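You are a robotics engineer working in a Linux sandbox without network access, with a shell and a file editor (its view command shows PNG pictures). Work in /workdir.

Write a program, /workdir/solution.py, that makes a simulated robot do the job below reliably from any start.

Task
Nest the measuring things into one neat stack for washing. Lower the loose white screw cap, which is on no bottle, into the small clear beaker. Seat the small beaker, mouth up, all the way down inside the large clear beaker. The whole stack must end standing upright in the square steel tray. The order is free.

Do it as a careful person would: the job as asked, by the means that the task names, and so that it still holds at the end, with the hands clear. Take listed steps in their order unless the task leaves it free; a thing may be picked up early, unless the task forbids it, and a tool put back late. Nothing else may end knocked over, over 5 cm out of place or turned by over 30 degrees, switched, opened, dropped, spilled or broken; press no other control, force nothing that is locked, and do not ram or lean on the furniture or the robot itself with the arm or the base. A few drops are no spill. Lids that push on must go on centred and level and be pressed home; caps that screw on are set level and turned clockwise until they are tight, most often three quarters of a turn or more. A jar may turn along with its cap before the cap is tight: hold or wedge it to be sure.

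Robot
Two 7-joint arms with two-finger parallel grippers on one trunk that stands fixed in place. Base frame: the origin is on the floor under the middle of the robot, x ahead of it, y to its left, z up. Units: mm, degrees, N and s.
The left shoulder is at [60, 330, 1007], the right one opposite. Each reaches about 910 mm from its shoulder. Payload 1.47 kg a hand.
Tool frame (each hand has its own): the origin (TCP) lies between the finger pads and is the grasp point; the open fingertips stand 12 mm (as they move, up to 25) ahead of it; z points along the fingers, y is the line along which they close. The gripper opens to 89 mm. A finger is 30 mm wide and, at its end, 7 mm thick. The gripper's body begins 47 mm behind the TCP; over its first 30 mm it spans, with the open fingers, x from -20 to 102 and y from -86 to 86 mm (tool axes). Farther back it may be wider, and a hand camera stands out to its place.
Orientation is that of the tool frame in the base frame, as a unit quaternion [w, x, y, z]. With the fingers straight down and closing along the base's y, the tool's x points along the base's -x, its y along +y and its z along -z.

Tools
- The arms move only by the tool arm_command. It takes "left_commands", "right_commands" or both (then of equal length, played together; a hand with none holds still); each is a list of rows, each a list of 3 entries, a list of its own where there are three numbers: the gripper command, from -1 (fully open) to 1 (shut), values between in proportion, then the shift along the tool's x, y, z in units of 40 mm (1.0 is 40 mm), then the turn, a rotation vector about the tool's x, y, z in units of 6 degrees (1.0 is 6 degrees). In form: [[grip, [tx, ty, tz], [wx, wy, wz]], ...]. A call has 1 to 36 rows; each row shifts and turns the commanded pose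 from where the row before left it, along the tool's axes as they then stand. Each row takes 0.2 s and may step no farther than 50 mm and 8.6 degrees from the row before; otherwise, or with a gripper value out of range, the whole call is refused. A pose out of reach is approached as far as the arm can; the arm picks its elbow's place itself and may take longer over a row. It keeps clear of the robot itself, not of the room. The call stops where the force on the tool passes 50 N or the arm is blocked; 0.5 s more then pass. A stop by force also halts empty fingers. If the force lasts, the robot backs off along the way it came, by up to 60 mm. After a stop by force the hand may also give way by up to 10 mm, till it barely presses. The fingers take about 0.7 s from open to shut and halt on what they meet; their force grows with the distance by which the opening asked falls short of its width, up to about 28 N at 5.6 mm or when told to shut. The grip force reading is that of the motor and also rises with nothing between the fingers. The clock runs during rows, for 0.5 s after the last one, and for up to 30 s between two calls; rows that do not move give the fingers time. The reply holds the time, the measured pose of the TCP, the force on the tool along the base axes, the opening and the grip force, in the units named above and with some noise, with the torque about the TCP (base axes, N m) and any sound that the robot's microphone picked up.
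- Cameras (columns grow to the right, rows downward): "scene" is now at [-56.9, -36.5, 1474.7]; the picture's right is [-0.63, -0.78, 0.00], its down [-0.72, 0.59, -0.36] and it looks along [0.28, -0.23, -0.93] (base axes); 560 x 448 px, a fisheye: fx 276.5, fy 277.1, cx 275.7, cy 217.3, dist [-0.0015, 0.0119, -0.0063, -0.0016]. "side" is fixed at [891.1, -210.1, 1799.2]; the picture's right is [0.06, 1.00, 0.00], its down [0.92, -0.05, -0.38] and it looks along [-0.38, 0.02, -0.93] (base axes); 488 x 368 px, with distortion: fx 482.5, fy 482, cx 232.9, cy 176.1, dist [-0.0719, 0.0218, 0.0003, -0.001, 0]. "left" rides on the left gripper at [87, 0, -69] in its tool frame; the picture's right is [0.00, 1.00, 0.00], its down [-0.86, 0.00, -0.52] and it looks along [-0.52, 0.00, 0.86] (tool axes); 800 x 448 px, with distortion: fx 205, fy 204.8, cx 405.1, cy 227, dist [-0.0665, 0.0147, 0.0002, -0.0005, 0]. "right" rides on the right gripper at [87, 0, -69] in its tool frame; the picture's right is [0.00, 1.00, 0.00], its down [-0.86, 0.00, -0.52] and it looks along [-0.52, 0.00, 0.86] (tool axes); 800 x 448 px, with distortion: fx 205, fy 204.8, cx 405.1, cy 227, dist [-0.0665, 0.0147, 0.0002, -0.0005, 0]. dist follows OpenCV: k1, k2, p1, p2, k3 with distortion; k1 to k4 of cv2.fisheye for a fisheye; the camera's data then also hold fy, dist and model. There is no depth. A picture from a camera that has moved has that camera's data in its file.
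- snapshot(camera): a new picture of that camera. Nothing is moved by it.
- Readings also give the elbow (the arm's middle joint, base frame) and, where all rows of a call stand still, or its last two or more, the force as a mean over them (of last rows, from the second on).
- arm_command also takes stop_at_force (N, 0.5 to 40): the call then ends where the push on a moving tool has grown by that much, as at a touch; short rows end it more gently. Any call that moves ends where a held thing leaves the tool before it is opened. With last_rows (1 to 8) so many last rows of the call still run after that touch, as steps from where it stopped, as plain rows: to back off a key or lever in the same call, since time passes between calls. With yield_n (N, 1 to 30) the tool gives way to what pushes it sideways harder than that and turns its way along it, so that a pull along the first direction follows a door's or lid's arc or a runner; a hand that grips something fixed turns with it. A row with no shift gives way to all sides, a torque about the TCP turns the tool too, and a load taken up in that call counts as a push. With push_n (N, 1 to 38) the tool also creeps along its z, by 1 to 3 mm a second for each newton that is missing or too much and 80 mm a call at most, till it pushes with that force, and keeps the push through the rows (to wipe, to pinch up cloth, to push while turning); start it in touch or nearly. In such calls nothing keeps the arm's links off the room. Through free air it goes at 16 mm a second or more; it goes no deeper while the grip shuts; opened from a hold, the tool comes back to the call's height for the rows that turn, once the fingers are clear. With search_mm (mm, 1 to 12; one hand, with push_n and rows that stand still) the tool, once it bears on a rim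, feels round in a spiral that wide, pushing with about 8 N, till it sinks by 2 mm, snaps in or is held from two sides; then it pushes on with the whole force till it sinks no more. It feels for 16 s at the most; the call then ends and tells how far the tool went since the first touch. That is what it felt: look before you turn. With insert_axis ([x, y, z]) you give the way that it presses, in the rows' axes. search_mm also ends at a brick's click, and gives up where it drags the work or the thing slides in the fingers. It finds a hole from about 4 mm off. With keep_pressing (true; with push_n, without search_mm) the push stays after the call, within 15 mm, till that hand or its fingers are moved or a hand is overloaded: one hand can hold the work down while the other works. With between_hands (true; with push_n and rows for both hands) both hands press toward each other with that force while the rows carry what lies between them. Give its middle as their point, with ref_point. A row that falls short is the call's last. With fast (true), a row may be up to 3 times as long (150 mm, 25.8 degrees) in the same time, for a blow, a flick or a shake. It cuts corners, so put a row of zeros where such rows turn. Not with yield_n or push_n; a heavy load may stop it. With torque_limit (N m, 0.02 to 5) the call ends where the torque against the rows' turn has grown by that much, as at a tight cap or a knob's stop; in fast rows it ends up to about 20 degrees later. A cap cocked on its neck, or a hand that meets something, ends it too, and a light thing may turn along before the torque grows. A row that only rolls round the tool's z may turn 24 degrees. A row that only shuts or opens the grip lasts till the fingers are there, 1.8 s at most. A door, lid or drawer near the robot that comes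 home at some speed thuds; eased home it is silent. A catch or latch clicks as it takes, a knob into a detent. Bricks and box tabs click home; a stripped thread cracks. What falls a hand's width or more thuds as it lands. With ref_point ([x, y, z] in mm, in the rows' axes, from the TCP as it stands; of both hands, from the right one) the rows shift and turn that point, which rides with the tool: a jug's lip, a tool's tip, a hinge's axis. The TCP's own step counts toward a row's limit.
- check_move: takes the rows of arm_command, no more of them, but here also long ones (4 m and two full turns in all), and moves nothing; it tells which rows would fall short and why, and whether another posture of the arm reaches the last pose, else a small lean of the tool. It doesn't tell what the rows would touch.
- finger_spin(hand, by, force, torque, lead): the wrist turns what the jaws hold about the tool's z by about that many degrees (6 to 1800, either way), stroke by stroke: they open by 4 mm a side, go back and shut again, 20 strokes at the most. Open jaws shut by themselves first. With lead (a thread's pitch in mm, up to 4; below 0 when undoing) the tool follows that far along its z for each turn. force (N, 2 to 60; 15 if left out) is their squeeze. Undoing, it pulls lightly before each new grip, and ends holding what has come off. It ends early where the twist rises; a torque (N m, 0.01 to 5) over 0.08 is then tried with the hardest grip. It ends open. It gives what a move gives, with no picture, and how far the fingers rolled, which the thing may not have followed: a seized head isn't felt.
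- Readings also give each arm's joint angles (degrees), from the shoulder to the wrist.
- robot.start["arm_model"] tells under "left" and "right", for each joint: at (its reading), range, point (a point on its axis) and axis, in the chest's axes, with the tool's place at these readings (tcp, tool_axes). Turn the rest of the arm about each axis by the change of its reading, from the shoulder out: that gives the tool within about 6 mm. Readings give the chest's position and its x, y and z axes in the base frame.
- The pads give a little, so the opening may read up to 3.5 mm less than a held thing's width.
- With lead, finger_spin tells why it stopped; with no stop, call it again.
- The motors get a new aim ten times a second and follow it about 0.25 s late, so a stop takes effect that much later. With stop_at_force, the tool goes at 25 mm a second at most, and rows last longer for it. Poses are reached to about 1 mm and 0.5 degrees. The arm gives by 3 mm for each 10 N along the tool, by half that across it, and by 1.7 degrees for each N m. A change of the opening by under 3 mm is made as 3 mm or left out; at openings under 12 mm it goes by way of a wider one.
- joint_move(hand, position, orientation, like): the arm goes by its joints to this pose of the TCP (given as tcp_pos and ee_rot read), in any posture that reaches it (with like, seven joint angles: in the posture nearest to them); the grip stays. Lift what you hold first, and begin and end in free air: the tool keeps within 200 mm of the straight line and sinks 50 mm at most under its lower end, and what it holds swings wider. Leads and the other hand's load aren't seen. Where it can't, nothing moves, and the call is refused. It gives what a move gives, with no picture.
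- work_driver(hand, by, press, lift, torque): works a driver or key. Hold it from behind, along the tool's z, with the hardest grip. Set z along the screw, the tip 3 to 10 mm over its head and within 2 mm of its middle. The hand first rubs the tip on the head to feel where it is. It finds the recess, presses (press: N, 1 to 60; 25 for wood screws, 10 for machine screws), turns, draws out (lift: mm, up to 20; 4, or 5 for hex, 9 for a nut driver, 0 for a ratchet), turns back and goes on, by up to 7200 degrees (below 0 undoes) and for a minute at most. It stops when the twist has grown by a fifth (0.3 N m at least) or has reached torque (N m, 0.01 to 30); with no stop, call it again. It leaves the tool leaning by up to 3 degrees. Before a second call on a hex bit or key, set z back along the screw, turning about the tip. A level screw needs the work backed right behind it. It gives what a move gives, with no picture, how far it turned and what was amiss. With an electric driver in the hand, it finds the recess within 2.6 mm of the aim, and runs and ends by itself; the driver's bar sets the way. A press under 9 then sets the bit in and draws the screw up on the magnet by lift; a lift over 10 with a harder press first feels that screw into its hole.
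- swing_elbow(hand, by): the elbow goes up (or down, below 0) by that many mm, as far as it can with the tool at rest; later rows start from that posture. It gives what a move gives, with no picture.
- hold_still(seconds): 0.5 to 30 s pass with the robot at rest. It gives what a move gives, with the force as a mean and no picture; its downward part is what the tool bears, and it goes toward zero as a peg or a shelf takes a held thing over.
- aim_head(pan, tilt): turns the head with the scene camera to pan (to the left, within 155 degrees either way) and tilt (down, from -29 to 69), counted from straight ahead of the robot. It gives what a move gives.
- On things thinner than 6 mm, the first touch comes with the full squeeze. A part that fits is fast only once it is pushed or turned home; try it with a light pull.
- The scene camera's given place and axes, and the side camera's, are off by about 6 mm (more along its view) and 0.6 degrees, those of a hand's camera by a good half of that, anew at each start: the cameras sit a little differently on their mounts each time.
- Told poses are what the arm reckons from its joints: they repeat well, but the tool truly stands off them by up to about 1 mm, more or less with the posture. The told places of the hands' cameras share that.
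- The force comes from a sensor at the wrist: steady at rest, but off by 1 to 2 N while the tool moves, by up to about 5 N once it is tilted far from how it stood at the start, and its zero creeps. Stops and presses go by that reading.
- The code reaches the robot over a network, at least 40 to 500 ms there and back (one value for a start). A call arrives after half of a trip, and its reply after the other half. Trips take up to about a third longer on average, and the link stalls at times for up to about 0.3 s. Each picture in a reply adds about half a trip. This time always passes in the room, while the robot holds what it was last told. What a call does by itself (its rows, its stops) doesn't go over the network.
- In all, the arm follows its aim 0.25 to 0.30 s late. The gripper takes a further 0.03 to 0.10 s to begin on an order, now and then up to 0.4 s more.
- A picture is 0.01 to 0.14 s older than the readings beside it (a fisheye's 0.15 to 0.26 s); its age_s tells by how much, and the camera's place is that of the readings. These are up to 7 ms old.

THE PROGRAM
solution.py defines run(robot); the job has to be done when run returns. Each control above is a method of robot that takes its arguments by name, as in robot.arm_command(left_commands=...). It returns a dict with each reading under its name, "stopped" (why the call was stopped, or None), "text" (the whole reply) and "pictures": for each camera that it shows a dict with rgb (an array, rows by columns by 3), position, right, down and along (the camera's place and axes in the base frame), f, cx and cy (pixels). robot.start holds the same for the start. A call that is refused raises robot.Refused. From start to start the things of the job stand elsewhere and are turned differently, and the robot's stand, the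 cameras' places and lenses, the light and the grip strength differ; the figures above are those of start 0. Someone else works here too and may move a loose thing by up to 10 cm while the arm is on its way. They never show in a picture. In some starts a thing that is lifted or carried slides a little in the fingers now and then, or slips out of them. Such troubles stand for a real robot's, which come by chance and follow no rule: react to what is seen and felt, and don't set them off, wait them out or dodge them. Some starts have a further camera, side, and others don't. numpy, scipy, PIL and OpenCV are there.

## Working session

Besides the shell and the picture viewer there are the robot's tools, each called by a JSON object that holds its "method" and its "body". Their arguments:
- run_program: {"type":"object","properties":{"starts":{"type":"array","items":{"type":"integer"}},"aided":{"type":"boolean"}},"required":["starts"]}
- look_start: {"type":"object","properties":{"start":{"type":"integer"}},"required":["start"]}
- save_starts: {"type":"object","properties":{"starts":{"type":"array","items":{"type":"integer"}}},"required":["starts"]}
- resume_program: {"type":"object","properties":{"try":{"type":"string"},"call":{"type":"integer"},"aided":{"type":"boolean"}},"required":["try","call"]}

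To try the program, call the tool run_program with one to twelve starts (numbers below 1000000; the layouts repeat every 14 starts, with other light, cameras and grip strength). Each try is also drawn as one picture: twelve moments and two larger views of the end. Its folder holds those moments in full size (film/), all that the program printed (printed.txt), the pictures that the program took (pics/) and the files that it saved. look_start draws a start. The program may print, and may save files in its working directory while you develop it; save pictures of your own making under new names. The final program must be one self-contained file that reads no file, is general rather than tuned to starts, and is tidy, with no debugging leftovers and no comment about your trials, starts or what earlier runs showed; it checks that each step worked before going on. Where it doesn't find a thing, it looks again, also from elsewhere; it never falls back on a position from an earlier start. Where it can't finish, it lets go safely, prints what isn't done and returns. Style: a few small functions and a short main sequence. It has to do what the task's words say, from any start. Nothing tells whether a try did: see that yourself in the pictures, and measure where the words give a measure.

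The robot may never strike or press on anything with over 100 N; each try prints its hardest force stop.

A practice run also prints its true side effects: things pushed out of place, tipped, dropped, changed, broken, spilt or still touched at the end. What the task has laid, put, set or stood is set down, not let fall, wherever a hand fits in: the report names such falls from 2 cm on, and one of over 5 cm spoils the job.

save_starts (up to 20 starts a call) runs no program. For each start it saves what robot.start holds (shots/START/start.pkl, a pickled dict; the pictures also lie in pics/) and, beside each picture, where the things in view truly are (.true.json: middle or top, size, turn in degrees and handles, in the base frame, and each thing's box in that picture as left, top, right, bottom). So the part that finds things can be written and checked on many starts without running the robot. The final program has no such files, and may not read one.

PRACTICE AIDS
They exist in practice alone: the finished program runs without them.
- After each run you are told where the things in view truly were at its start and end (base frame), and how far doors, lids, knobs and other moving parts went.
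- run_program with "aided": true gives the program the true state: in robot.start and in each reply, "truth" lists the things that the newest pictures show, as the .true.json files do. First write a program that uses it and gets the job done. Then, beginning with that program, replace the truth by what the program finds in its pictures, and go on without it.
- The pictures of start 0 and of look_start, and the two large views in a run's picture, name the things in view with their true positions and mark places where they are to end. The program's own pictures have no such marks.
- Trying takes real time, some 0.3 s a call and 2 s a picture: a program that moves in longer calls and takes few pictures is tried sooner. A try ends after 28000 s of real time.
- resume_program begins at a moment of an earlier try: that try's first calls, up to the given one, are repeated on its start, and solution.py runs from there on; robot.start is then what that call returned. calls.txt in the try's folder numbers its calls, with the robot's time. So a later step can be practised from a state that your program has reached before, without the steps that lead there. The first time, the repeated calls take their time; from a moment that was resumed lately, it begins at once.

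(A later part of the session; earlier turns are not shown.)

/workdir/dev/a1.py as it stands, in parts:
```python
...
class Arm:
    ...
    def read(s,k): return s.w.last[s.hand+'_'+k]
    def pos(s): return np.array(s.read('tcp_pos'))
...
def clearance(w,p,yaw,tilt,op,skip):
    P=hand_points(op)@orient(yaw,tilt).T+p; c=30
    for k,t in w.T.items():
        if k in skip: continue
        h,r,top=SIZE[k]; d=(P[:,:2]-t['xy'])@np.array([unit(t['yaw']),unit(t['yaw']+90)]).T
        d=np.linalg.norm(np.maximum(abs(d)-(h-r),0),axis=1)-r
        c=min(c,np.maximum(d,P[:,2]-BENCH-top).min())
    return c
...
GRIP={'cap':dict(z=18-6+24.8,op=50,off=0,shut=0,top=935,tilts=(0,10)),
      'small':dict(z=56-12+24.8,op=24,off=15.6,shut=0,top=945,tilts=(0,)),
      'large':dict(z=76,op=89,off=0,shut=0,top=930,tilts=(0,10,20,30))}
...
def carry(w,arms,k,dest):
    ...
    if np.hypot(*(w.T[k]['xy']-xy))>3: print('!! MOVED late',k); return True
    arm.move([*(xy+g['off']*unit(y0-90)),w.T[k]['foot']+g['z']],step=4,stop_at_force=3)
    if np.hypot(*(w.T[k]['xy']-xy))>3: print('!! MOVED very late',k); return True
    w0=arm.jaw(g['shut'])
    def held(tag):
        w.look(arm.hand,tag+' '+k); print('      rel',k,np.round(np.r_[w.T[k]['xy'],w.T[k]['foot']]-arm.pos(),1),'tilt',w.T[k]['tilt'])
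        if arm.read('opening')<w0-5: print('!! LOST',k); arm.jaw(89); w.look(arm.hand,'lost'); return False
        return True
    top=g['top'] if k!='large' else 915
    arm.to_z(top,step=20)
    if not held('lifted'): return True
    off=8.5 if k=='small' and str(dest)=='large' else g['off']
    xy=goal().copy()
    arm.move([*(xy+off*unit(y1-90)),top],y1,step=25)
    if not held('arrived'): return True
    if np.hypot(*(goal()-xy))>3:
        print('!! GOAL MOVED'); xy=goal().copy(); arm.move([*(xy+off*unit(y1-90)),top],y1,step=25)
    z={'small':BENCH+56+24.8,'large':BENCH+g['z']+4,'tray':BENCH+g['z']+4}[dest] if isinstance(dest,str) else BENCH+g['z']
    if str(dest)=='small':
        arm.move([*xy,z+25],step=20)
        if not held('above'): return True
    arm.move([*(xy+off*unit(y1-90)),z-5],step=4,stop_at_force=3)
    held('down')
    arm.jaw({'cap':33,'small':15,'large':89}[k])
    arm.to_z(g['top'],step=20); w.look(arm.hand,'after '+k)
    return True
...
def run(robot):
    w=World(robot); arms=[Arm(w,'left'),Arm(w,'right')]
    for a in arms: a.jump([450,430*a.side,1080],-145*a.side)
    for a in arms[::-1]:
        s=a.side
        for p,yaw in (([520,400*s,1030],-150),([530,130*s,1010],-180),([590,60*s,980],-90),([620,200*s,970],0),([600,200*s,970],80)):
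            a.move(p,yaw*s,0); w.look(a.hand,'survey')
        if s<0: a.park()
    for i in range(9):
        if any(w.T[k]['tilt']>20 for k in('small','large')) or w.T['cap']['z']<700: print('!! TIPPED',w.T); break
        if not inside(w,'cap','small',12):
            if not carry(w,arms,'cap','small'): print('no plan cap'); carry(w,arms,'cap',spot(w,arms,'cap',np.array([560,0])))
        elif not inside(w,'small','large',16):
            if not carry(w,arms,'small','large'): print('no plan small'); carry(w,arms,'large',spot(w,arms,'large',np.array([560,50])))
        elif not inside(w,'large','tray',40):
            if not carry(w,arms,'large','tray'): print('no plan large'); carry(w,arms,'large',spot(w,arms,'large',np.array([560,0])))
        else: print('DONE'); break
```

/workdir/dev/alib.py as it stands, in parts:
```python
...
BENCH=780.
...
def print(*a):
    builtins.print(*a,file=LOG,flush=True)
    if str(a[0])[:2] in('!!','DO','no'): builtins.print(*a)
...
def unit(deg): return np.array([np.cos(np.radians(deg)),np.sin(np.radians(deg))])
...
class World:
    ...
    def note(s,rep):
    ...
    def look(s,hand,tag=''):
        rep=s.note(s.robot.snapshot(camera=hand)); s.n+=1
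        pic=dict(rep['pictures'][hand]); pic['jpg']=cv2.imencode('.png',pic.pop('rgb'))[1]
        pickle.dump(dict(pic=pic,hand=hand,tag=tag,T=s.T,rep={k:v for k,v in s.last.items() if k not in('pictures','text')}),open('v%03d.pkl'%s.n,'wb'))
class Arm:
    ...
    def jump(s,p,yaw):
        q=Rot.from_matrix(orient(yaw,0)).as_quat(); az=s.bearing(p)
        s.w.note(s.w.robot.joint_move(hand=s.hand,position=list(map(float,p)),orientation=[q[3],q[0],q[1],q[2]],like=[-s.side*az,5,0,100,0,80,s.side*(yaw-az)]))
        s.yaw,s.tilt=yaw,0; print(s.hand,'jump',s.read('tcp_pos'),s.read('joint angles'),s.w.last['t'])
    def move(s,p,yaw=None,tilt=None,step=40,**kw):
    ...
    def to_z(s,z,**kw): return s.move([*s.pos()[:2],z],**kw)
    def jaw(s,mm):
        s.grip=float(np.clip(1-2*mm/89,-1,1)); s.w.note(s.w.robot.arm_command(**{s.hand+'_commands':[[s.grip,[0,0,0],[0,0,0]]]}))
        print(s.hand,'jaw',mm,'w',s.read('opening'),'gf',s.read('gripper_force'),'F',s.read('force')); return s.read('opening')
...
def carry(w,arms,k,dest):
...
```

{"method": "run_program", "body": {"starts": [13], "aided": true}}

```text
start 13: the program ran to its end; ended at 233 s after 276 calls; force stops 0; side effects: spare cap was dropped, not set down; picture: runs/007_start13/film.png
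truly, at the start (base frame, mm): spare screw cap middle [540.0, 424.0, 789.0], turned -5.0 degrees; beaker small top [613.0, 234.0, 784.0], turned -107.0 degrees; small beaker middle [613.0, 234.0, 808.0], turned -107.0 degrees; beaker top [573.0, 104.0, 784.0], turned 120.0 degrees; large beaker middle [573.0, 104.0, 824.0], turned 120.0 degrees; drip tray top [564.0, -122.0, 784.0], turned 176.0 degrees; overcap middle [753.0, 435.0, 914.0], turned -78.0 degrees; clear square bottle pump head middle [753.0, 435.0, 916.0], slid to -0.0 (shut 0.0, open 5.0); short treatment pump middle [753.0, 435.0, 848.0], turned -78.0 degrees; square bottle middle [753.0, 435.0, 838.0], turned -78.0 degrees; overcap middle [840.0, 545.0, 946.0], turned -90.0 degrees; brown slim bottle pump head middle [840.0, 545.0, 948.0], slid to -0.0 (shut 0.0, open 5.0); medium treatment pump middle [840.0, 545.0, 864.0], turned -90.0 degrees; slim bottle middle [835.0, 475.0, 854.0], turned -90.0 degrees; slim bottle middle [845.0, 410.0, 854.0], turned -90.0 degrees; drip tray middle [564.0, -122.0, 791.0], turned 176.0 degrees
truly, at the end (base frame, mm): 
truly, parts that move: clear square bottle pump head slides from 0 (shut) to 5 (open) mm: -0 at the start, -0 to -0 on the way, -0 at the end; brown slim bottle pump head slides from 0 (shut) to 5 (open) mm: -0 at the start, -0 to -0 on the way, -0 at the end; first spare pump head slides from 0 (shut) to 5 (open) mm: -0 at the start, -0 to -0 on the way, -0 at the end
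!! cap 15 [(590, 399, 789, 0), (590, 399, 789, 0), (590, 399, 789, 0), (590, 399, 789, 0)] [(590, 399, 789, 0)]
!! cap 30 [(602, 396, 789, 0), (602, 396, 789, 0), (602, 396, 789, 0), (602, 396, 789, 0)] [(602, 396, 789, 0)]
!! cap 60 [(589, 401, 789, 0), (589, 401, 789, 0), (589, 401, 789, 0), (589, 401, 789, 0)] [(589, 401, 789, 0)]
!! cap 60 [(586, 428, 794, 90), (586, 428, 794, 90), (586, 428, 794, 90), (586, 428, 794, 90)] [(586, 428, 794, 90)]
!! side {'xy': array([586., 428.]), 'z': 794.0, 'tilt': 90, 'yaw': -36.0, 'foot': 775.0}
!! cap 60 [(613, 377, 791, 169), (617, 373, 789, 180), (617, 373, 789, 180), (617, 373, 789, 180)] [(617, 373, 789, 180)]
!! cap 90 [(588, 400, 789, 179), (588, 400, 789, 179), (588, 400, 789, 179), (588, 400, 789, 179)] [(588, 400, 789, 179)]
!! cap 120 [(591, 401, 790, 180), (591, 401, 790, 180), (591, 401, 790, 180), (591, 401, 790, 180)] [(591, 401, 790, 180)]
!! cap 120 [(589, 400, 789, 179), (589, 400, 789, 179), (589, 400, 789, 179), (589, 400, 789, 179)] [(589, 400, 789, 179)]
!! pinch 10.9 [602.9 245.5 841.8]
!! tilt {'xy': array([613., 234.]), 'z': 808.0, 'tilt': 0, 'yaw': -107.0, 'foot': 780.0}
!! small 10 [(613, 234, 808, 0), (613, 234, 808, 0), (613, 234, 808, 0), (613, 234, 808, 0)] [(613, 234, 808, 0)]
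!! pinch 0.0 [602.  244.8 861.1]
!! tilt {'xy': array([613., 234.]), 'z': 808.0, 'tilt': 0, 'yaw': -107.0, 'foot': 780.0}
!! small 25 [(613, 234, 808, 0), (613, 234, 808, 0), (613, 234, 808, 0), (613, 234, 808, 0)] [(613, 234, 808, 0)]
!! pinch 0.0 [603.3 245.1 861.4]
!! tilt {'xy': array([613., 234.]), 'z': 808.0, 'tilt': 0, 'yaw': -107.0, 'foot': 780.0}
!! small 50 [(613, 234, 808, 0), (613, 234, 808, 0), (613, 234, 808, 0), (613, 234, 808, 0)] [(613, 234, 808, 0)]
!! pinch 0.0 [602.7 244.6 858.3]
!! tilt {'xy': array([613., 234.]), 'z': 808.0, 'tilt': 0, 'yaw': -107.0, 'foot': 780.0}
!! small 75 [(613, 234, 808, 0), (613, 234, 808, 0), (613, 234, 808, 0), (613, 234, 808, 0)] [(613, 234, 808, 0)]
!! pinch 0.0 [601.8 244.8 840.9]
!! tilt {'xy': array([613., 234.]), 'z': 808.0, 'tilt': 0, 'yaw': -107.0, 'foot': 780.0}
!! small 95 [(613, 234, 808, 0), (613, 234, 808, 0), (613, 234, 808, 0), (613, 234, 808, 0)] [(613, 234, 808, 0)]
!! pinch 0.0 [602.2 245.3 840.7]
!! tilt {'xy': array([613., 234.]), 'z': 808.0, 'tilt': 0, 'yaw': -107.0, 'foot': 780.0}
!! small 95 [(613, 234, 808, 0), (613, 234, 808, 0), (613, 234, 808, 0), (613, 234, 808, 0)] [(613, 234, 808, 0)]
```

```bash
cd /workdir; cat > dev/e4.py <<'E'
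def st(w,k): t=w.T[k]; return (*t['xy'].astype(int).tolist(),int(t['z']),t['tilt'])
def run(robot):
    w=World(robot); a=Arm(w,'left'); a.jump([450,430,1080],-145)
    b=Arm(w,'right'); b.jump([450,-430,1080],145)
    w.note(robot.aim_head(pan=25,tilt=50)); w.note(robot.snapshot(camera='scene'))
    carry(w,[a,b],'cap','small')
    for h in (10,25,50,50,75,75,95,95,95):
        xy=w.T['small']['xy']; t=w.T['small']
        if t['tilt']>10: break
        yaw=-135; a.grip=1-2*24/89
        a.move([*(xy+15.6*unit(yaw-90)),945],yaw,0); a.to_z(870); a.to_z(BENCH+56-20+24.8,step=5,stop_at_force=3); op=a.jaw(0); a.to_z(BENCH+70)
        a.move([600,300,BENCH+61+h]); w.look('left','held small'); s0=st(w,'small'); a.jaw(22); w.note(robot.hold_still(seconds=1)); 
        a.to_z(945); w.look('left','dropped small')
        print('!! small',h,op,s0,st(w,'small'),st(w,'cap'))
E
cat dev/alib.py dev/e4.py > solution.py
```

```text
(no output)
```

{"method": "run_program", "body": {"starts": [13], "aided": true}}

```text
start 13: the program ran to its end; ended at 52 s after 41 calls; force stops 0; side effects: beaker small tipped; picture: runs/008_start13/film.png
truly, at the start (base frame, mm): spare screw cap middle [540.0, 424.0, 789.0], turned -5.0 degrees; beaker small top [613.0, 234.0, 784.0], turned -107.0 degrees; small beaker middle [613.0, 234.0, 808.0], turned -107.0 degrees; beaker top [573.0, 104.0, 784.0], turned 120.0 degrees; large beaker middle [573.0, 104.0, 824.0], turned 120.0 degrees; drip tray top [564.0, -122.0, 784.0], turned 176.0 degrees; overcap middle [753.0, 435.0, 914.0], turned -78.0 degrees; clear square bottle pump head middle [753.0, 435.0, 916.0], slid to -0.0 (shut 0.0, open 5.0); short treatment pump middle [753.0, 435.0, 848.0], turned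 -78.0 degrees; square bottle middle [753.0, 435.0, 838.0], turned -78.0 degrees; overcap middle [840.0, 545.0, 946.0], turned -90.0 degrees; brown slim bottle pump head middle [840.0, 545.0, 948.0], slid to -0.0 (shut 0.0, open 5.0); medium treatment pump middle [840.0, 545.0, 864.0], turned -90.0 degrees; slim bottle middle [835.0, 475.0, 854.0], turned -90.0 degrees; slim bottle middle [845.0, 410.0, 854.0], turned -90.0 degrees; drip tray middle [564.0, -122.0, 791.0], turned 176.0 degrees
truly, at the end (base frame, mm): spare screw cap middle [588.0, 475.0, 789.0], turned 3.0 degrees; beaker small top [582.0, 341.0, 800.0], turned -153.0 degrees; small beaker middle [571.0, 363.0, 801.0], turned -153.0 degrees; beaker top [573.0, 104.0, 784.0], turned 120.0 degrees; large beaker middle [573.0, 104.0, 824.0], turned 120.0 degrees; drip tray top [564.0, -122.0, 784.0], turned 176.0 degrees; overcap middle [753.0, 435.0, 914.0], turned -78.0 degrees; clear square bottle pump head middle [753.0, 435.0, 916.0], slid to -0.0 (shut 0.0, open 5.0); short treatment pump middle [753.0, 435.0, 848.0], turned -78.0 degrees; square bottle middle [753.0, 435.0, 838.0], turned -78.0 degrees; slim bottle middle [845.0, 410.0, 854.0], turned -90.0 degrees; round bottle middle [767.0, 111.0, 799.0], turned 2.0 degrees; slim bottle middle [835.0, 475.0, 854.0], turned -90.0 degrees; round bottle middle [805.0, 111.0, 799.0], turned 2.0 degrees; round bottle middle [843.0, 112.0, 799.0], turned 1.0 degrees; slim bottle middle [840.0, 545.0, 854.0], turned -90.0 degrees
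truly, parts that move: clear square bottle pump head slides from 0 (shut) to 5 (open) mm: -0 at the start, -0 to -0 on the way, -0 at the end; brown slim bottle pump head slides from 0 (shut) to 5 (open) mm: -0 at the start, -0 to -0 on the way, -0 at the end; first spare pump head slides from 0 (shut) to 5 (open) mm: -0 at the start, -0 to -0 on the way, -0 at the end
!! MOVED late cap
!! small 10 10.4 (611, 289, 809, 2) (610, 290, 808, 0) (588, 475, 789, 0)
!! small 25 10.4 (611, 288, 834, 2) (602, 295, 808, 0) (588, 475, 789, 0)
!! small 50 10.9 (611, 289, 859, 2) (571, 363, 801, 88) (588, 475, 789, 0)
```

```bash
cd /workdir; python3 - <<'E'
s=open('dev/a1.py').read()
old=s[s.index("    top=g['top'] if k!='large' else 915"):s.index("    z={'small':BENCH+56+24.8")]
new='''    top={'cap':BENCH+56+37+8,'small':BENCH+88+8+62,'large':BENCH+76+30}[k]
    off=8.5 if k=='small' and str(dest)=='large' else g['off']
    xy=goal().copy(); p0=arm.pos(); p1=np.r_[xy+off*unit(y1-90),p0[2]]
    low=p0[2]+10; d=np.hypot(*(p1-p0)[:2]); back={'small':70,'large':100,'tray':190}[dest] if isinstance(dest,str) else 0
    p1s=p0+(p1-p0)*max(0,1-back/d); ys=y0+(y1-y0)*max(0,1-back/d)
    while min(clearance(w,np.r_[(p0+(p1s-p0)*u)[:2],low],y0+(ys-y0)*u,tilt,w0,[k]) for u in np.linspace(0.05,1,20))<5: low+=10
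    print('low',low-p0[2]); top=max(top,low)
    arm.to_z(low,step=20)
    if not held('lifted'): return True
    arm.move([*p1s[:2],low],ys,step=25)
    if not held('staged'): return True
    if isinstance(dest,str): arm.to_z(top,step=30)
    else: top=low
    if not held('raised'): return True
    xy=goal().copy()
    arm.move([*(xy+off*unit(y1-90)),top],y1,step=25)
    if not held('arrived'): return True
'''
s=s.replace(old,new)
s=s.replace("""        arm.move([*xy,z+25],step=20)
        if not held('above'): return True
""","        pass\n")
s=s.replace("z=56-12+24.8","z=56-19+24.8").replace("'small':15,'large':89","'small':22,'large':89").replace("print('!! LOST',k);","print('!! LOST',k,tag);")
s=s.replace("w.look(arm.hand,'lost'); return False","w.note(w.robot.hold_still(seconds=1.5)); arm.to_z(940); w.look(arm.hand,'lost'); print('!! now',{j:(t['xy'].tolist(),t['z'],t['tilt']) for j,t in w.T.items() if j!='tray'}); return False")
s=s.replace("(([520,400*s,1030],-150),([530,130*s,1010],-180),([590,60*s,980],-90),([620,200*s,970],0),([600,200*s,970],80))","(([520,400*s,1030],-150),([530,130*s,1010],-180),([590,100*s,980],-90))")
open('dev/a2.py','w').write(s)
E
cp dev/a2.py solution.py
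```

```text
(no output)
```

{"method": "run_program", "body": {"starts": [4,8,6,3,9], "aided": true}}

```text
start 4: the program ran to its end; ended at 86 s after 78 calls; force stops 0; side effects: none; picture: runs/009_start4/film.png
truly, at the start (base frame, mm): spare screw cap middle [579.0, 157.0, 789.0], turned -46.0 degrees; beaker small top [633.0, 378.0, 784.0], turned -34.0 degrees; small beaker middle [633.0, 378.0, 808.0], turned -34.0 degrees; beaker top [613.0, 279.0, 784.0], turned -79.0 degrees; large beaker middle [613.0, 279.0, 824.0], turned -79.0 degrees; drip tray top [612.0, -206.0, 784.0], turned -79.0 degrees; drip tray middle [612.0, -206.0, 791.0], turned -79.0 degrees
truly, at the end (base frame, mm): spare screw cap middle [612.0, -215.0, 801.0], turned -89.0 degrees; beaker small top [612.0, -215.0, 792.0], turned -84.0 degrees; small beaker middle [612.0, -215.0, 816.0], turned -84.0 degrees; beaker top [612.0, -206.0, 788.0], turned -118.0 degrees; large beaker middle [612.0, -206.0, 828.0], turned -118.0 degrees; drip tray top [612.0, -206.0, 784.0], turned -79.0 degrees; drip tray middle [612.0, -206.0, 791.0], turned -79.0 degrees; round bottle middle [858.0, -34.0, 799.0], turned 103.0 degrees; treatment pump middle [868.0, -31.0, 799.0], turned 103.0 degrees; stirring paddle middle [785.0, -507.0, 784.0], turned -87.0 degrees; clear round bottle pump head middle [939.0, -15.0, 799.0], slid to -0.0 (shut 0.0, open 5.0); overcap middle [937.0, -16.0, 799.0], turned 103.0 degrees; round bottle middle [817.0, 111.0, 799.0], turned 2.0 degrees; round bottle middle [855.0, 111.0, 799.0], turned 2.0 degrees; funnel middle [900.0, -523.0, 819.0], turned -60.0 degrees
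truly, parts that move: clear square bottle pump head slides from 0 (shut) to 5 (open) mm: -0 at the start, -0 to -0 on the way, -0 at the end; clear round bottle pump head slides from 0 (shut) to 5 (open) mm: -0 at the start, -0 to -0 on the way, -0 at the end; brown slim bottle pump head slides from 0 (shut) to 5 (open) mm: -0 at the start, -0 to -0 on the way, -0 at the end; first spare pump head slides from 0 (shut) to 5 (open) mm: -0 at the start, -0 to -0 on the way, -0 at the end
!! MOVED late cap
DONE

start 8: the program ran to its end; ended at 127 s after 94 calls; force stops 0; side effects: none; picture: runs/009_start8/film.png
truly, at the start (base frame, mm): spare screw cap middle [682.0, 421.0, 789.0], turned 20.0 degrees; beaker small top [635.0, 303.0, 784.0], turned 22.0 degrees; small beaker middle [635.0, 303.0, 808.0], turned 22.0 degrees; beaker top [654.0, 146.0, 784.0], turned -19.0 degrees; large beaker middle [654.0, 146.0, 824.0], turned -19.0 degrees; drip tray top [685.0, -177.0, 784.0], turned -107.0 degrees; overcap middle [853.0, 535.0, 914.0], turned -78.0 degrees; clear square bottle pump head middle [853.0, 535.0, 916.0], slid to -0.0 (shut 0.0, open 5.0); short treatment pump middle [853.0, 535.0, 848.0], turned -78.0 degrees
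truly, at the end (base frame, mm): spare screw cap middle [687.0, -185.0, 801.0], turned -56.0 degrees; beaker small top [687.0, -185.0, 792.0], turned -17.0 degrees; small beaker middle [687.0, -185.0, 816.0], turned -17.0 degrees; beaker top [687.0, -176.0, 788.0], turned -43.0 degrees; large beaker middle [687.0, -176.0, 828.0], turned -43.0 degrees; drip tray top [685.0, -177.0, 784.0], turned -107.0 degrees; drip tray middle [685.0, -177.0, 791.0], turned -107.0 degrees; round bottle middle [908.0, 66.0, 799.0], turned 103.0 degrees; stirring paddle middle [835.0, -454.0, 784.0], turned -87.0 degrees; treatment pump middle [918.0, 69.0, 799.0], turned 103.0 degrees; funnel middle [950.0, -470.0, 819.0], turned -60.0 degrees; overcap middle [987.0, 84.0, 799.0], turned 103.0 degrees; overcap middle [853.0, 535.0, 914.0], turned -78.0 degrees; clear square bottle pump head middle [853.0, 535.0, 916.0], slid to -0.0 (shut 0.0, open 5.0); short treatment pump middle [853.0, 535.0, 848.0], turned -78.0 degrees
truly, parts that move: clear square bottle pump head slides from 0 (shut) to 5 (open) mm: -0 at the start, -0 to -0 on the way, -0 at the end; clear lotion sample bottle pump head slides from 0 (shut) to 5 (open) mm: -0 at the start, -0 to -0 on the way, -0 at the end; clear round bottle pump head slides from 0 (shut) to 5 (open) mm: -0 at the start, -0 to -0 on the way, -0 at the end; brown slim bottle pump head slides from 0 (shut) to 5 (open) mm: -0 at the start, -0 to -0 on the way, -0 at the end
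!! MOVED late cap
!! LOST cap staged
!! now {'cap': ([674.0, 374.0], 789.0, 0), 'small': ([635.0, 303.0], 808.0, 0), 'large': ([654.0, 146.0], 824.0, 0)}
DONE

start 6: the program ran to its end; ended at 138 s after 96 calls; force stops 0; side effects: none; picture: runs/009_start6/film.png
truly, at the start (base frame, mm): spare screw cap middle [674.0, 403.0, 789.0], turned 5.0 degrees; beaker small top [591.0, 241.0, 784.0], turned 102.0 degrees; small beaker middle [591.0, 241.0, 808.0], turned 102.0 degrees; beaker top [719.0, -8.0, 784.0], turned -95.0 degrees; large beaker middle [719.0, -8.0, 824.0], turned -95.0 degrees; drip tray top [646.0, -271.0, 784.0], turned 91.0 degrees
truly, at the end (base frame, mm): spare screw cap middle [642.0, -281.0, 801.0], turned -52.0 degrees; beaker small top [643.0, -278.0, 792.0], turned 59.0 degrees; small beaker middle [643.0, -278.0, 816.0], turned 59.0 degrees; beaker top [646.0, -270.0, 788.0], turned -116.0 degrees; large beaker middle [646.0, -270.0, 828.0], turned -116.0 degrees; drip tray top [646.0, -271.0, 784.0], turned 91.0 degrees; drip tray middle [646.0, -271.0, 791.0], turned 91.0 degrees; round bottle middle [858.0, -34.0, 799.0], turned 103.0 degrees; overcap middle [803.0, 435.0, 914.0], turned -78.0 degrees; clear square bottle pump head middle [803.0, 435.0, 916.0], slid to -0.0 (shut 0.0, open 5.0); short treatment pump middle [803.0, 435.0, 848.0], turned -78.0 degrees; treatment pump middle [868.0, -31.0, 799.0], turned 103.0 degrees; stirring paddle middle [785.0, -600.0, 784.0], turned -87.0 degrees; overcap middle [937.0, -16.0, 799.0], turned 103.0 degrees; square bottle middle [803.0, 435.0, 838.0], turned -78.0 degrees; funnel middle [900.0, -615.0, 819.0], turned -60.0 degrees
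truly, parts that move: clear square bottle pump head slides from 0 (shut) to 5 (open) mm: -0 at the start, -0 to -0 on the way, -0 at the end; clear round bottle pump head slides from 0 (shut) to 5 (open) mm: -0 at the start, -0 to -0 on the way, -0 at the end; brown slim bottle pump head slides from 0 (shut) to 5 (open) mm: -0 at the start, -0 to -0 on the way, -0 at the end; first spare pump head slides from 0 (shut) to 5 (open) mm: -0 at the start, -0 to -0 on the way, -0 at the end
no plan small
DONE

start 3: the program ran to its end; ended at 88 s after 75 calls; force stops 0; side effects: none; picture: runs/009_start3/film.png
truly, at the start (base frame, mm): spare screw cap middle [585.0, 205.0, 789.0], turned -24.0 degrees; beaker small top [714.0, 177.0, 784.0], turned 136.0 degrees; small beaker middle [714.0, 177.0, 808.0], turned 136.0 degrees; beaker top [622.0, -73.0, 784.0], turned 107.0 degrees; large beaker middle [622.0, -73.0, 824.0], turned 107.0 degrees; drip tray top [750.0, -398.0, 784.0], turned -96.0 degrees
truly, at the end (base frame, mm): spare screw cap middle [750.0, -405.0, 801.0], turned -48.0 degrees; beaker small top [751.0, -406.0, 792.0], turned 111.0 degrees; small beaker middle [751.0, -406.0, 816.0], turned 111.0 degrees; beaker top [750.0, -399.0, 788.0], turned 75.0 degrees; large beaker middle [750.0, -399.0, 828.0], turned 75.0 degrees; drip tray top [750.0, -398.0, 784.0], turned -96.0 degrees; drip tray middle [750.0, -398.0, 791.0], turned -96.0 degrees; stirring paddle middle [835.0, -716.0, 784.0], turned -87.0 degrees; scale tare key middle [1124.0, -420.0, 803.0], slid to -0.0 (shut 0.0, open 2.0); funnel middle [950.0, -732.0, 819.0], turned -60.0 degrees; round bottle middle [908.0, -34.0, 799.0], turned 103.0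 degrees; clear square bottle pump head middle [853.0, 435.0, 916.0], slid to -0.0 (shut 0.0, open 5.0); short treatment pump middle [853.0, 435.0, 848.0], turned -78.0 degrees
truly, parts that move: clear square bottle pump head slides from 0 (shut) to 5 (open) mm: -0 at the start, -0 to -0 on the way, -0 at the end; clear round bottle pump head slides from 0 (shut) to 5 (open) mm: -0 at the start, -0 to -0 on the way, -0 at the end; scale tare key slides from 0 (shut) to 2 (open) mm: -0 at the start, -0 to -0 on the way, -0 at the end
DONE

start 9: the program ran to its end; ended at 107 s after 73 calls; force stops 0; side effects: none; picture: runs/009_start9/film.png
truly, at the start (base frame, mm): spare screw cap middle [717.0, 191.0, 789.0], turned -93.0 degrees; beaker small top [631.0, 8.0, 784.0], turned 18.0 degrees; small beaker middle [631.0, 8.0, 808.0], turned 18.0 degrees; beaker top [622.0, 276.0, 784.0], turned 26.0 degrees; large beaker middle [622.0, 276.0, 824.0], turned 26.0 degrees; drip tray top [615.0, -196.0, 784.0], turned -106.0 degrees; drip tray middle [615.0, -196.0, 791.0], turned -106.0 degrees
truly, at the end (base frame, mm): spare screw cap middle [616.0, -203.0, 801.0], turned 162.0 degrees; beaker small top [613.0, -205.0, 792.0], turned -2.0 degrees; small beaker middle [613.0, -205.0, 816.0], turned -2.0 degrees; beaker top [614.0, -197.0, 788.0], turned -15.0 degrees; large beaker middle [614.0, -197.0, 828.0], turned -15.0 degrees; drip tray top [615.0, -196.0, 784.0], turned -106.0 degrees; drip tray middle [615.0, -196.0, 791.0], turned -106.0 degrees; round bottle middle [858.0, 16.0, 799.0], turned 103.0 degrees; treatment pump middle [868.0, 19.0, 799.0], turned 103.0 degrees; clear round bottle pump head middle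 [939.0, 35.0, 799.0], slid to -0.0 (shut 0.0, open 5.0); overcap middle [937.0, 34.0, 799.0], turned 103.0 degrees; stirring paddle middle [785.0, -562.0, 784.0], turned -87.0 degrees; round bottle middle [817.0, 161.0, 799.0], turned 2.0 degrees
truly, parts that move: clear square bottle pump head slides from 0 (shut) to 5 (open) mm: -0 at the start, -0 to -0 on the way, -0 at the end; clear round bottle pump head slides from 0 (shut) to 5 (open) mm: -0 at the start, -0 to -0 on the way, -0 at the end
DONE
```

```bash
cd /workdir; c() { sed -e 's/ q \[[^]]*\]//' -e 's/err \[[^]]*\]//' | cut -c1-120; }; for s in 4 8 3 9; do grep -B6 -A3 "jaw 22" runs/009_start$s/log.txt | grep -v "true cap"| c; echo; done;  for s in 4 8 6 3 9; do grep -h "rel \|^low" runs/009_start$s/log.txt | awk '/^low/{printf "\n%s:",$0;next}{gsub(/[\[\]]/," "); printf " %s %s/%s",substr($2,1,1),$5,$7}'; done
```

```text
      true small [618.0, 274.0, 813.0] tilt 2
left -> [ 608.  286.  841. -140.    0.]  F [-0.2, 0.1, 0.3] w 10.9 t 60.1 stopped in row 25 (left hand): the force on th
      rel small [ 10.  -11.4 -62.5] tilt 2
      true small [616.0, 276.0, 813.0] tilt 1
      true large [610.0, 284.0, 825.0] tilt 1
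left jaw 22 w 21.4 gf 0.1 F [0.1, -0.1, 0.5]
left -> [ 608.  285.  945. -140.    0.]  F [0.0, 0.3, -0.5] w 21.4 t 62.8 
== carry large tray left 20 -4.789551749035239 -44.15747573925959
left -> [609. 284. 930.  -5.  20.]  F [-0.1, 0.3, 0.2] w 88.4 t 67.3 

      true small [659.0, 140.0, 814.0] tilt 2
left -> [ 650.  154.  841. -152.    0.]  F [-0.2, 0.1, 0.0] w 10.4 t 93.5 stopped in row 25 (left hand): the force on th
      rel small [  7.6 -13.9 -62.4] tilt 2
      true small [656.0, 143.0, 813.0] tilt 1
      true large [652.0, 152.0, 825.0] tilt 1
left jaw 22 w 21.6 gf 0.1 F [-0.1, -0.1, 0.4]
left -> [ 651.  153.  945. -152.    0.]  F [0.1, -0.2, -0.6] w 21.6 t 96.8 
== carry large tray right 20 39.19954364144221 13.755489916385988
left -> [ 651.  153.  960. -152.    0.]  F [-0.3, 0.1, -0.1] w 21.6 t 98.3 

      true small [627.0, -77.0, 813.0] tilt 2
left -> [ 617.  -66.  841. -141.    0.]  F [0.2, -0.2, 0.5] w 10.4 t 58.9 stopped in row 24 (left hand): the force on th
      rel small [ 10.4 -11.4 -67.4] tilt 2
      true small [623.0, -74.0, 812.0] tilt 0
      true large [618.0, -68.0, 824.0] tilt 0
left jaw 22 w 21.5 gf 0.0 F [0.3, -0.5, 0.1]
left -> [ 617.  -66.  945. -141.    0.]  F [0.1, 0.1, -0.1] w 21.5 t 61.8 
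== carry large tray right 10 25.151653981103138 -5.628366185465209
left -> [ 617.  -66.  960. -141.    0.]  F [0.5, 0.1, -0.9] w 21.5 t 62.8 

      true small [627.0, 270.0, 813.0] tilt 2
left -> [ 617.  283.  841. -140.    0.]  F [0.7, 0.1, 0.2] w 10.5 t 74.3 stopped in row 25 (left hand): the force on the
      rel small [  8.6 -12.5 -66.2] tilt 2
      true small [623.0, 273.0, 812.0] tilt 0
      true large [619.0, 280.0, 824.0] tilt 0
left jaw 22 w 21.6 gf 0.2 F [0.5, -0.3, -0.5]
left -> [ 617.  282.  945. -140.    0.]  F [0.4, 0.2, -0.4] w 21.6 t 77.9 
== carry large tray left 20 -5.120355543039523 -43.46329401315917
left -> [618. 280. 930.  -5.  20.]  F [0.2, -0.6, 0.6] w 88.8 t 83.1 


low 90.0: c -36.4/0 c -36.2/0 c -36./0 c -37.1/0 c -36.9/0
low 10.0: s -62.7/2 s -62.3/2 s -61.4/2 s -62.5/2 s -62.5/2
low 10.0: l -75.5/0 l -75.7/0 l -75.5/0 l -76.3/0 l -76.1/0
low 10.0: c -37.5/0 c -48.7/0
low 10.0: c -34.8/0 c -35.9/0 c -35.7/0 c -36.5/0 c -35.4/0
low 10.0: s -62.6/2 s -62.2/2 s -61.8/2 s -62.8/2 s -62.4/2
low 10.0: l -75.8/0 l -75.8/0 l -76.7/0 l -76./0 l -76.2/0
low 10.0: c -36.9/0 c -38.1/0 c -37.9/0 c -38.1/0 c -37.8/0
low 10.0: l -75./1 l -75.7/0 l -75.7/0 l -75.7/0 l -75.5/0
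low 10.0: s -63.4/2 s -62.7/1 s -62.8/2 s -62.7/2 s -62.6/2
low 10.0: l -73.4/0 l -73.8/0 l -74.5/0 l -65.4/1 l -65.5/1
low 10.0: c -36.5/1 c -36.1/1 c -36.1/0 c -36.6/0 c -36.6/1
low 10.0: s -62.9/4 s -61.8/3 s -62.6/3 s -67.1/2 s -67.4/2
low 10.0: l -77.1/1 l -77.6/0 l -77.4/1 l -78.5/0 l -77.4/1
low 10.0: c -34.8/1 c -35.7/1 c -35.4/1 c -35.4/1 c -35.2/1
low 10.0: s -62.4/2 s -62.7/2 s -62.3/2 s -66.7/2 s -66.2/2
low 10.0: l -75.5/0 l -76.6/1 l -75.7/1 l -75.3/1 l -76.1/1
```

```bash
cd /workdir; cat > dev/data.py <<'E'
import pickle,glob,cv2,numpy as np
def load(f):
    d=pickle.load(open(f,'rb')); d['pic']['rgb']=cv2.imdecode(d['pic'].pop('jpg'),1); d['f']=f; return d
def run(r): return [load(f) for f in sorted(glob.glob(r+'/v*.pkl'))]
RUNS=sorted(glob.glob('runs/00[569]_*'))
def proj(p,P):
    A=np.array([p['right'],p['down'],p['along']]); c=(np.array(P,float)-p['position'])@A.T
    return cv2.projectPoints(c.reshape(-1,1,3),np.zeros(3),np.zeros(3),np.array([[p['f'],0,p['cx']],[0,p['fy'],p['cy']],[0,0,1]]),np.array(p['dist'],float))[0].reshape(-1,2)
E
python3 - <<'E'
import sys; sys.path.insert(0,'dev')
from data import *
print({(p['f'],p['fy'],p['cx'],p['cy'],tuple(p['dist'])) for s in range(20) for c,p in pickle.load(open(f'shots/{s}/start.pkl','rb'))['pictures'].items() if c in('left','right')})
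rows=[]
for r in ['runs/006_start2','runs/006_start5','runs/006_start8','runs/006_start9','runs/006_start11','runs/006_start13','runs/005_start0']:
    D=run(r); row=[]
    for d in D[5:10]:
        for k,z in (('small',808),):
            u,v=proj(d['pic'],[*d['T'][k]['xy'],z])[0]
            row.append(cv2.resize(cv2.getRectSubPix(d['pic']['rgb'],(100,70),(u,v))[:,:,::-1],None,fx=3,fy=3,interpolation=cv2.INTER_CUBIC))
    rows.append(np.hstack(row))
cv2.imwrite('/tmp/m.png',np.vstack(rows))
E
```

```text
{(205.0, 204.8, 405.1, 227.0, (np.float64(-0.0665), np.float64(0.0147), np.float64(0.0002), np.float64(-0.0005), np.float64(0.0)))}
```

View /tmp/m.png

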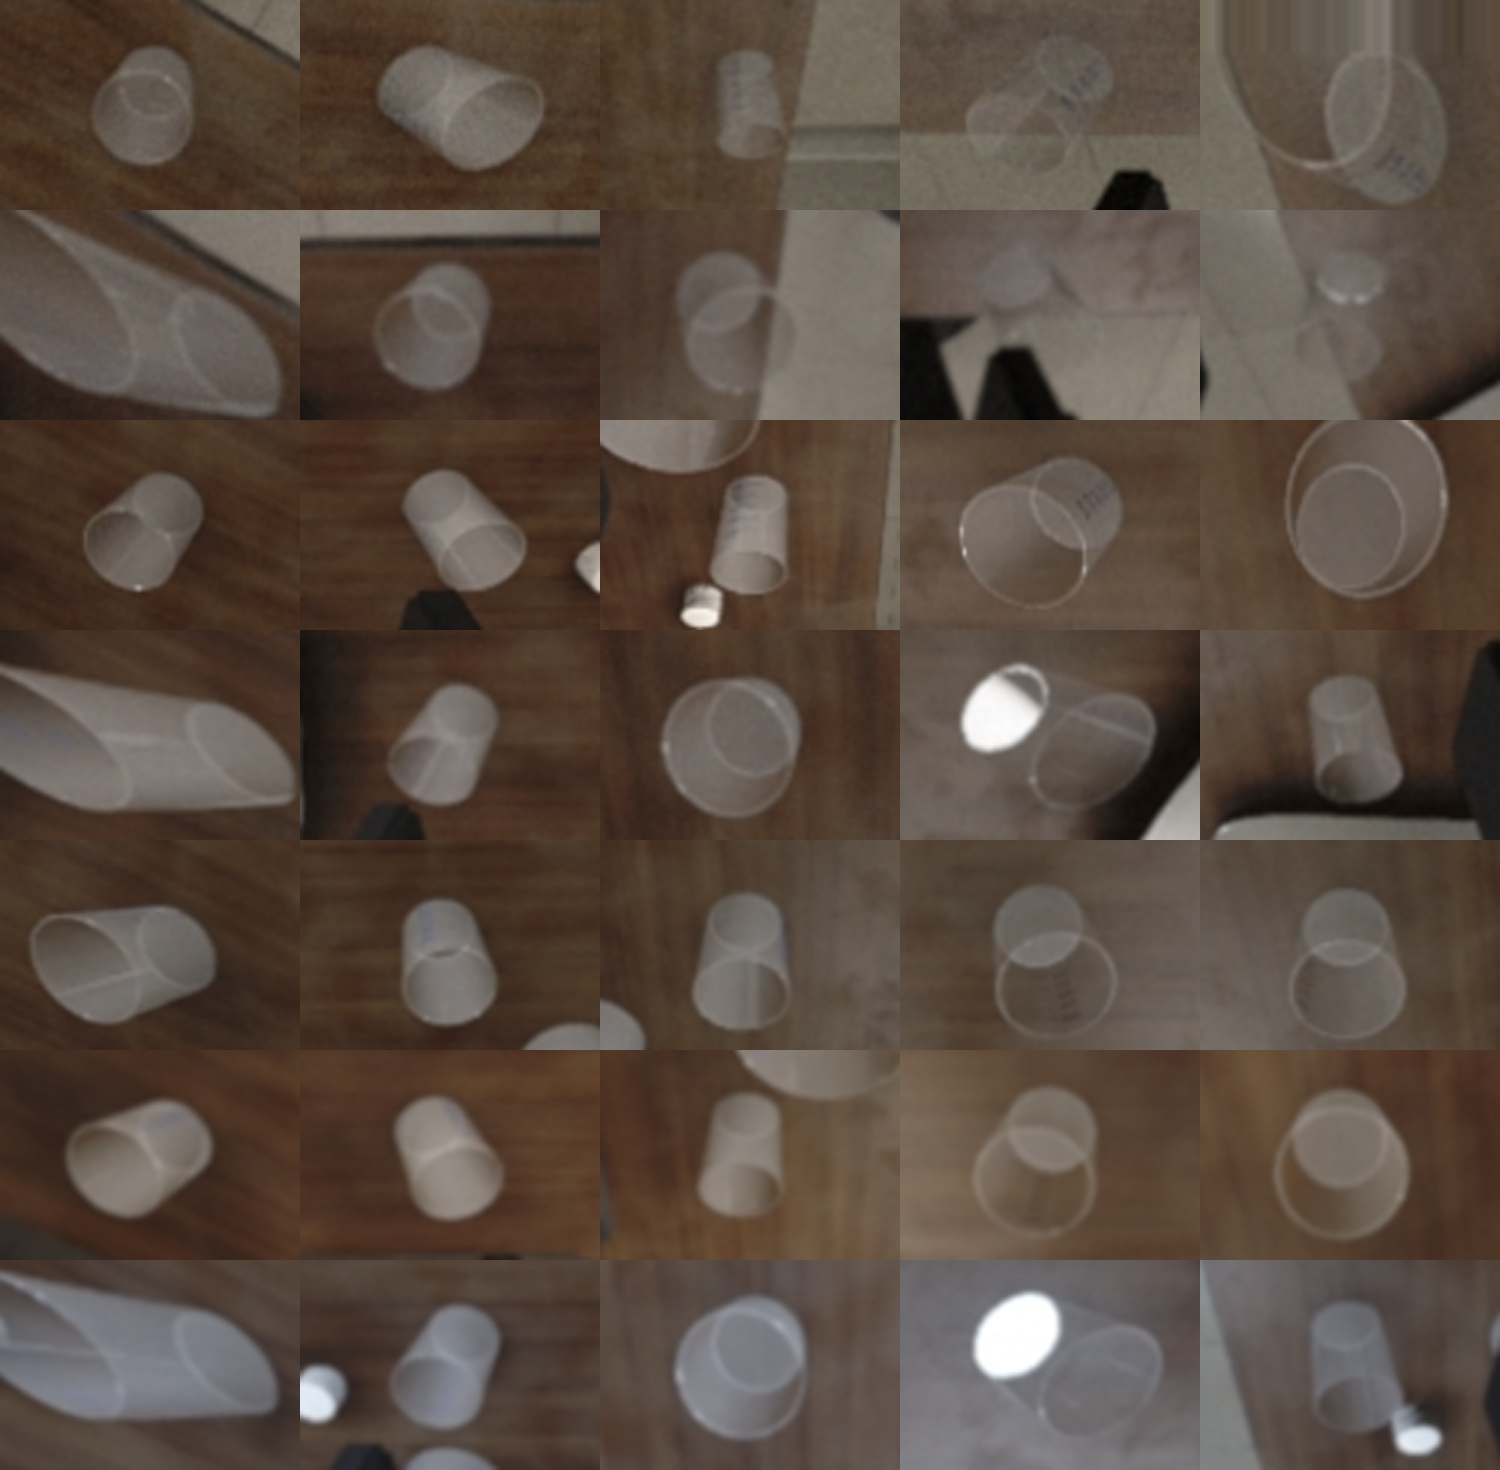

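```bash
cd /workdir; cat > dev/vis0.py <<'E'
import numpy as np, cv2
from scipy.optimize import minimize, least_squares
from scipy.spatial.transform import Rotation as Rot
UP=np.array([0,0,1.])
class View:
    def __init__(s,pic,cal=np.zeros(6),sig=0.8):
        s.pic=pic; s.set(cal)
        g=pic['rgb'].astype(np.float32)@np.float32([0.1,0.4,0.5])
        s.im=np.log(cv2.GaussianBlur(g,(0,0),sig)+10)
        s.free=np.ones(g.shape,np.float32); s.free[375:]=0
        s.free[265:][cv2.dilate(np.uint8(cv2.GaussianBlur(g,(0,0),1)<32),np.ones((7,7)))[265:]>0]=0
    def set(s,cal):
        p=s.pic; A=np.array([p['right'],p['down'],p['along']])
        s.eye=p['position']+cal[:3]@A; s.axes=Rot.from_rotvec(cal[3:],degrees=True).as_matrix()@A
    def project(s,P):
        p=s.pic; c=(np.float32(P)-np.float32(s.eye))@np.float32(s.axes.T); z=np.maximum(c[...,2],1)
        x,y=c[...,0]/z,c[...,1]/z; k1,k2,p1,p2,_=map(float,p['dist']); r2=x*x+y*y; k=1+r2*(k1+k2*r2)
        return (p['f']*(x*k+2*p1*x*y+p2*(r2+2*x*x))+p['cx'])+1j*(p['fy']*(y*k+2*p2*x*y+p1*(r2+2*y*y))+p['cy'])
    def at(s,im,uv):
        return cv2.remap(im,np.float32(uv.real),np.float32(uv.imag),cv2.INTER_LINEAR)
    def across(s,P,T,d):
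        uv=s.project(P); n=(s.project(P+T*0.5)-uv)*1j; n/=abs(n)+1e-9
        return uv,n
def frustum(v,B,a,r0,r1,h,n=32):
    B=np.atleast_2d(B); e=v.eye-B; he=e@a; e=e-he[:,None]*a; D=np.linalg.norm(e,axis=1)+1e-6; e/=D[:,None]; g=np.cross(a,e)
    ratio=(r0+(r1-r0)*he/h)/D
    th=(np.arange(n)+.5)*2*np.pi/n
    rad=np.cos(th)[:,None]*e[:,None]+np.sin(th)[:,None]*g[:,None]; tan=np.cross(a,rad)
    out={}
    out['top']=(B[:,None]+h*a+r1*rad,tan,B+h*a,np.ones((len(B),n)))
    out['foot']=(B[:,None]+r0*rad,tan,B,np.cos(th)>ratio[:,None])
    c=np.clip(ratio,-1,1)[:,None]; sn=np.sqrt(1-c*c); t=np.tile(np.linspace(.1,.9,n//4),2)[:,None]; sg=np.repeat([1,-1],n//4)[:,None]
    rad=(c*e)[:,None]+sg*(sn*g)[:,None]
    out['side']=(B[:,None]+t*h*a+(r0+(r1-r0)*t)*rad,a+(r1-r0)/h*rad,B+h/2*a,np.repeat(abs(c)<.9,n//2,1))
    return out
def profile(v,part,ds):
    P,T,C,m=part; uv,n=v.across(P,T,0)
    n=n*np.sign(((uv-v.project(C)[:,None])*n.conj()).real)
    return [v.at(v.im,uv+n*d) for d in ds],v.at(v.free,uv)>.99,m
SH={'small':(18,21,56),'large':(30,34.5,88),'cap':(13.5,13.5,18)}
def score(v,k,B,a=UP,sh=None,parts=('top','foot','side'),n=32,d=2.):
    F=frustum(v,B,a,*(sh or SH[k]),n); tot=0; cnt=0; al=0
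    for name in parts:
        (i,m,o),free,mask=profile(v,F[name],(-d,0,d))
        if k=='cap': r=np.tanh((i-o)/.4); w=free*mask
        elif name=='top': r=np.tanh((m-(i+o)/2)/.04); w=free*1.
        else: r=np.tanh((i-o)/.15); w=free*(mask if name=='side' else 1.)
        tot=tot+(r*w).sum(1); cnt=cnt+w.sum(1); al+=w.shape[1]
    return tot/np.maximum(cnt,al*.4),cnt/al
def grid(c,r,st):
    g=np.arange(-r,r+st/2,st); X,Y=np.meshgrid(g,g); return np.c_[X.ravel(),Y.ravel(),0*X.ravel()]+c
def fit(v,k,c,r=10,**kw):
    for rr,st in((r,1),(1.5,.25)):
        G=grid(c,rr,st); sc,vis=score(v,k,G,**kw); i=sc.argmax(); c=G[i]
    return c,sc[i],vis[i]
E
cat > dev/cal0.py <<'E'
import sys; sys.path.insert(0,'dev')
from data import *; from vis0 import *
import vis0
def sightings(D):
    S=[]
    for d in D:
        T=d['T']; 
        if not(d['tag']=='survey' or d['tag'][:4] in('over','near')): continue
        for k in SH:
            t=T[k]
            if t['foot']!=780 or t['tilt']>0 or np.hypot(*(T['small']['xy']-T['large']['xy']))<30: continue
            B=np.r_[t['xy'],780.]; v=View(d['pic'])
            if np.linalg.norm(B-v.eye)<330 and score(v,k,B)[1][0]>.6: S.append((d['hand'],v,k,B))
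    return S
def ba(S):
    cal=np.zeros(6)
    for it in range(3):
        obs=[]
        for h,v,k,B in S:
            v.set(cal); c,sc,vis=fit(v,k,B,10 if it==0 else 3); mid=UP*SH[k][2]*.6
            if sc>.3: obs.append((v,B+mid,v.project(c+mid),np.linalg.norm(B-v.eye)))
        def res(c):
            r=[]
            for v,P,uv,dist in obs:
                v.set(c); e=(v.project(P)-uv)*dist/205; r+=[e.real,e.imag]
            return np.r_[r,c[:3]/10,c[3:]/1]
        o=least_squares(res,cal+1e-1,loss='soft_l1',f_scale=.7,diff_step=None,x_scale=1,jac=lambda c:np.array([(res(c+e*.05)-res(c-e*.05))/.1 for e in np.eye(6)]).T); cal=o.x
    for h,v,k,B in S: v.set(cal)
    return cal,np.sqrt(np.mean(o.fun[:-6]**2)),len(obs)
if __name__=='__main__':
    ALL=[]; CAL={}
    for r in RUNS[:14]:
        S=sightings(run(r))
        for h in('left','right'):
            s=[x for x in S if x[0]==h]
            if len(s)<8: continue
            cal,rms,n=ba(s); CAL[r,h]=cal; ALL+=s; print(r[5:],h,np.round(cal,2),round(rms,2),n)
    pickle.dump(CAL,open('dev/cal.pkl','wb'))
    for k in SH:
        s=[x for x in ALL if x[2]==k][::2]
        for j,part in((0,'foot'),(1,'top'),(2,'top')):
            out=[]
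            for dv in np.arange(-2,2.1,.5):
                sh=list(SH[k]); sh[j]+=dv; out.append(np.mean([score(v,k,B,sh=sh,parts=(part,),d=1.5)[0][0] for h,v,_,B in s]))
            print(k,j,SH[k][j],np.round(out,2))
E
time python3 dev/cal0.py
```

```text
005_start0 left [-0.33  3.72  1.34 -0.46  0.02  0.24] 1.77 9
005_start0 right [ 0.65  2.37  2.25  0.39  0.08 -0.09] 0.76 9
005_start1 left [-3.13 -1.83 -0.46  0.17 -0.38 -0.04] 0.86 16
006_start10 left [-1.95  0.34 -3.55  0.01 -0.31 -0.19] 0.92 13
006_start11 left [ 1.97 -3.71  2.43 -0.3  -0.38 -0.34] 1.24 12
006_start12 left [ 0.99  1.47  1.98 -0.61 -0.1   0.89] 1.94 14
006_start13 left [ 1.2  -0.08 -7.78  0.36 -0.62  0.71] 1.89 13
006_start2 left [ 0.24  1.99  0.5  -0.24  0.18  0.13] 0.6 8
006_start3 left [ 1.82  1.01 -3.47 -0.32 -0.11  0.68] 1.01 10
006_start4 left [-3.04  2.27 -9.31 -1.13 -1.08 -0.15] 2.31 14
006_start5 left [ 3.31  1.21 -6.24 -0.24 -0.66 -0.23] 0.73 8
006_start6 left [-2.44  3.63  0.49 -0.13  0.13 -0.27] 1.28 8
006_start6 right [ 4.36  1.46 -2.02 -0.14  0.33 -0.07] 0.5 8
006_start7 left [ 0.26  2.87 -6.33 -0.33 -0.54 -0.11] 0.92 11
006_start8 left [-4.    0.27  1.61  0.08 -0.24 -0.5 ] 1.87 8
006_start9 left [ 0.76  2.12 -0.88 -0.57 -0.21 -0.54] 0.87 11
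small 0 18 [0.3  0.35 0.4  0.46 0.53 0.58 0.63 0.66 0.68]
small 1 21 [-0.11  0.02  0.23  0.45  0.6   0.62  0.52  0.29  0.01]
small 2 56 [0.39 0.45 0.51 0.56 0.6  0.63 0.63 0.61 0.58]
large 0 30 [0.06 0.08 0.1  0.13 0.17 0.22 0.28 0.34 0.4 ]
large 1 34.5 [-0.2  -0.16 -0.02  0.18  0.42  0.57  0.54  0.38  0.18]
large 2 88 [0.18 0.22 0.27 0.34 0.42 0.47 0.46 0.41 0.37]
cap 0 13.5 [0.63 0.75 0.82 0.86 0.86 0.84 0.78 0.69 0.59]
cap 1 13.5 [0.55 0.67 0.77 0.83 0.86 0.87 0.85 0.81 0.75]
cap 2 18 [0.83 0.84 0.85 0.86 0.86 0.86 0.85 0.84 0.83]
real	0m13.955s
user	0m11.726s
sys	0m0.908s
```

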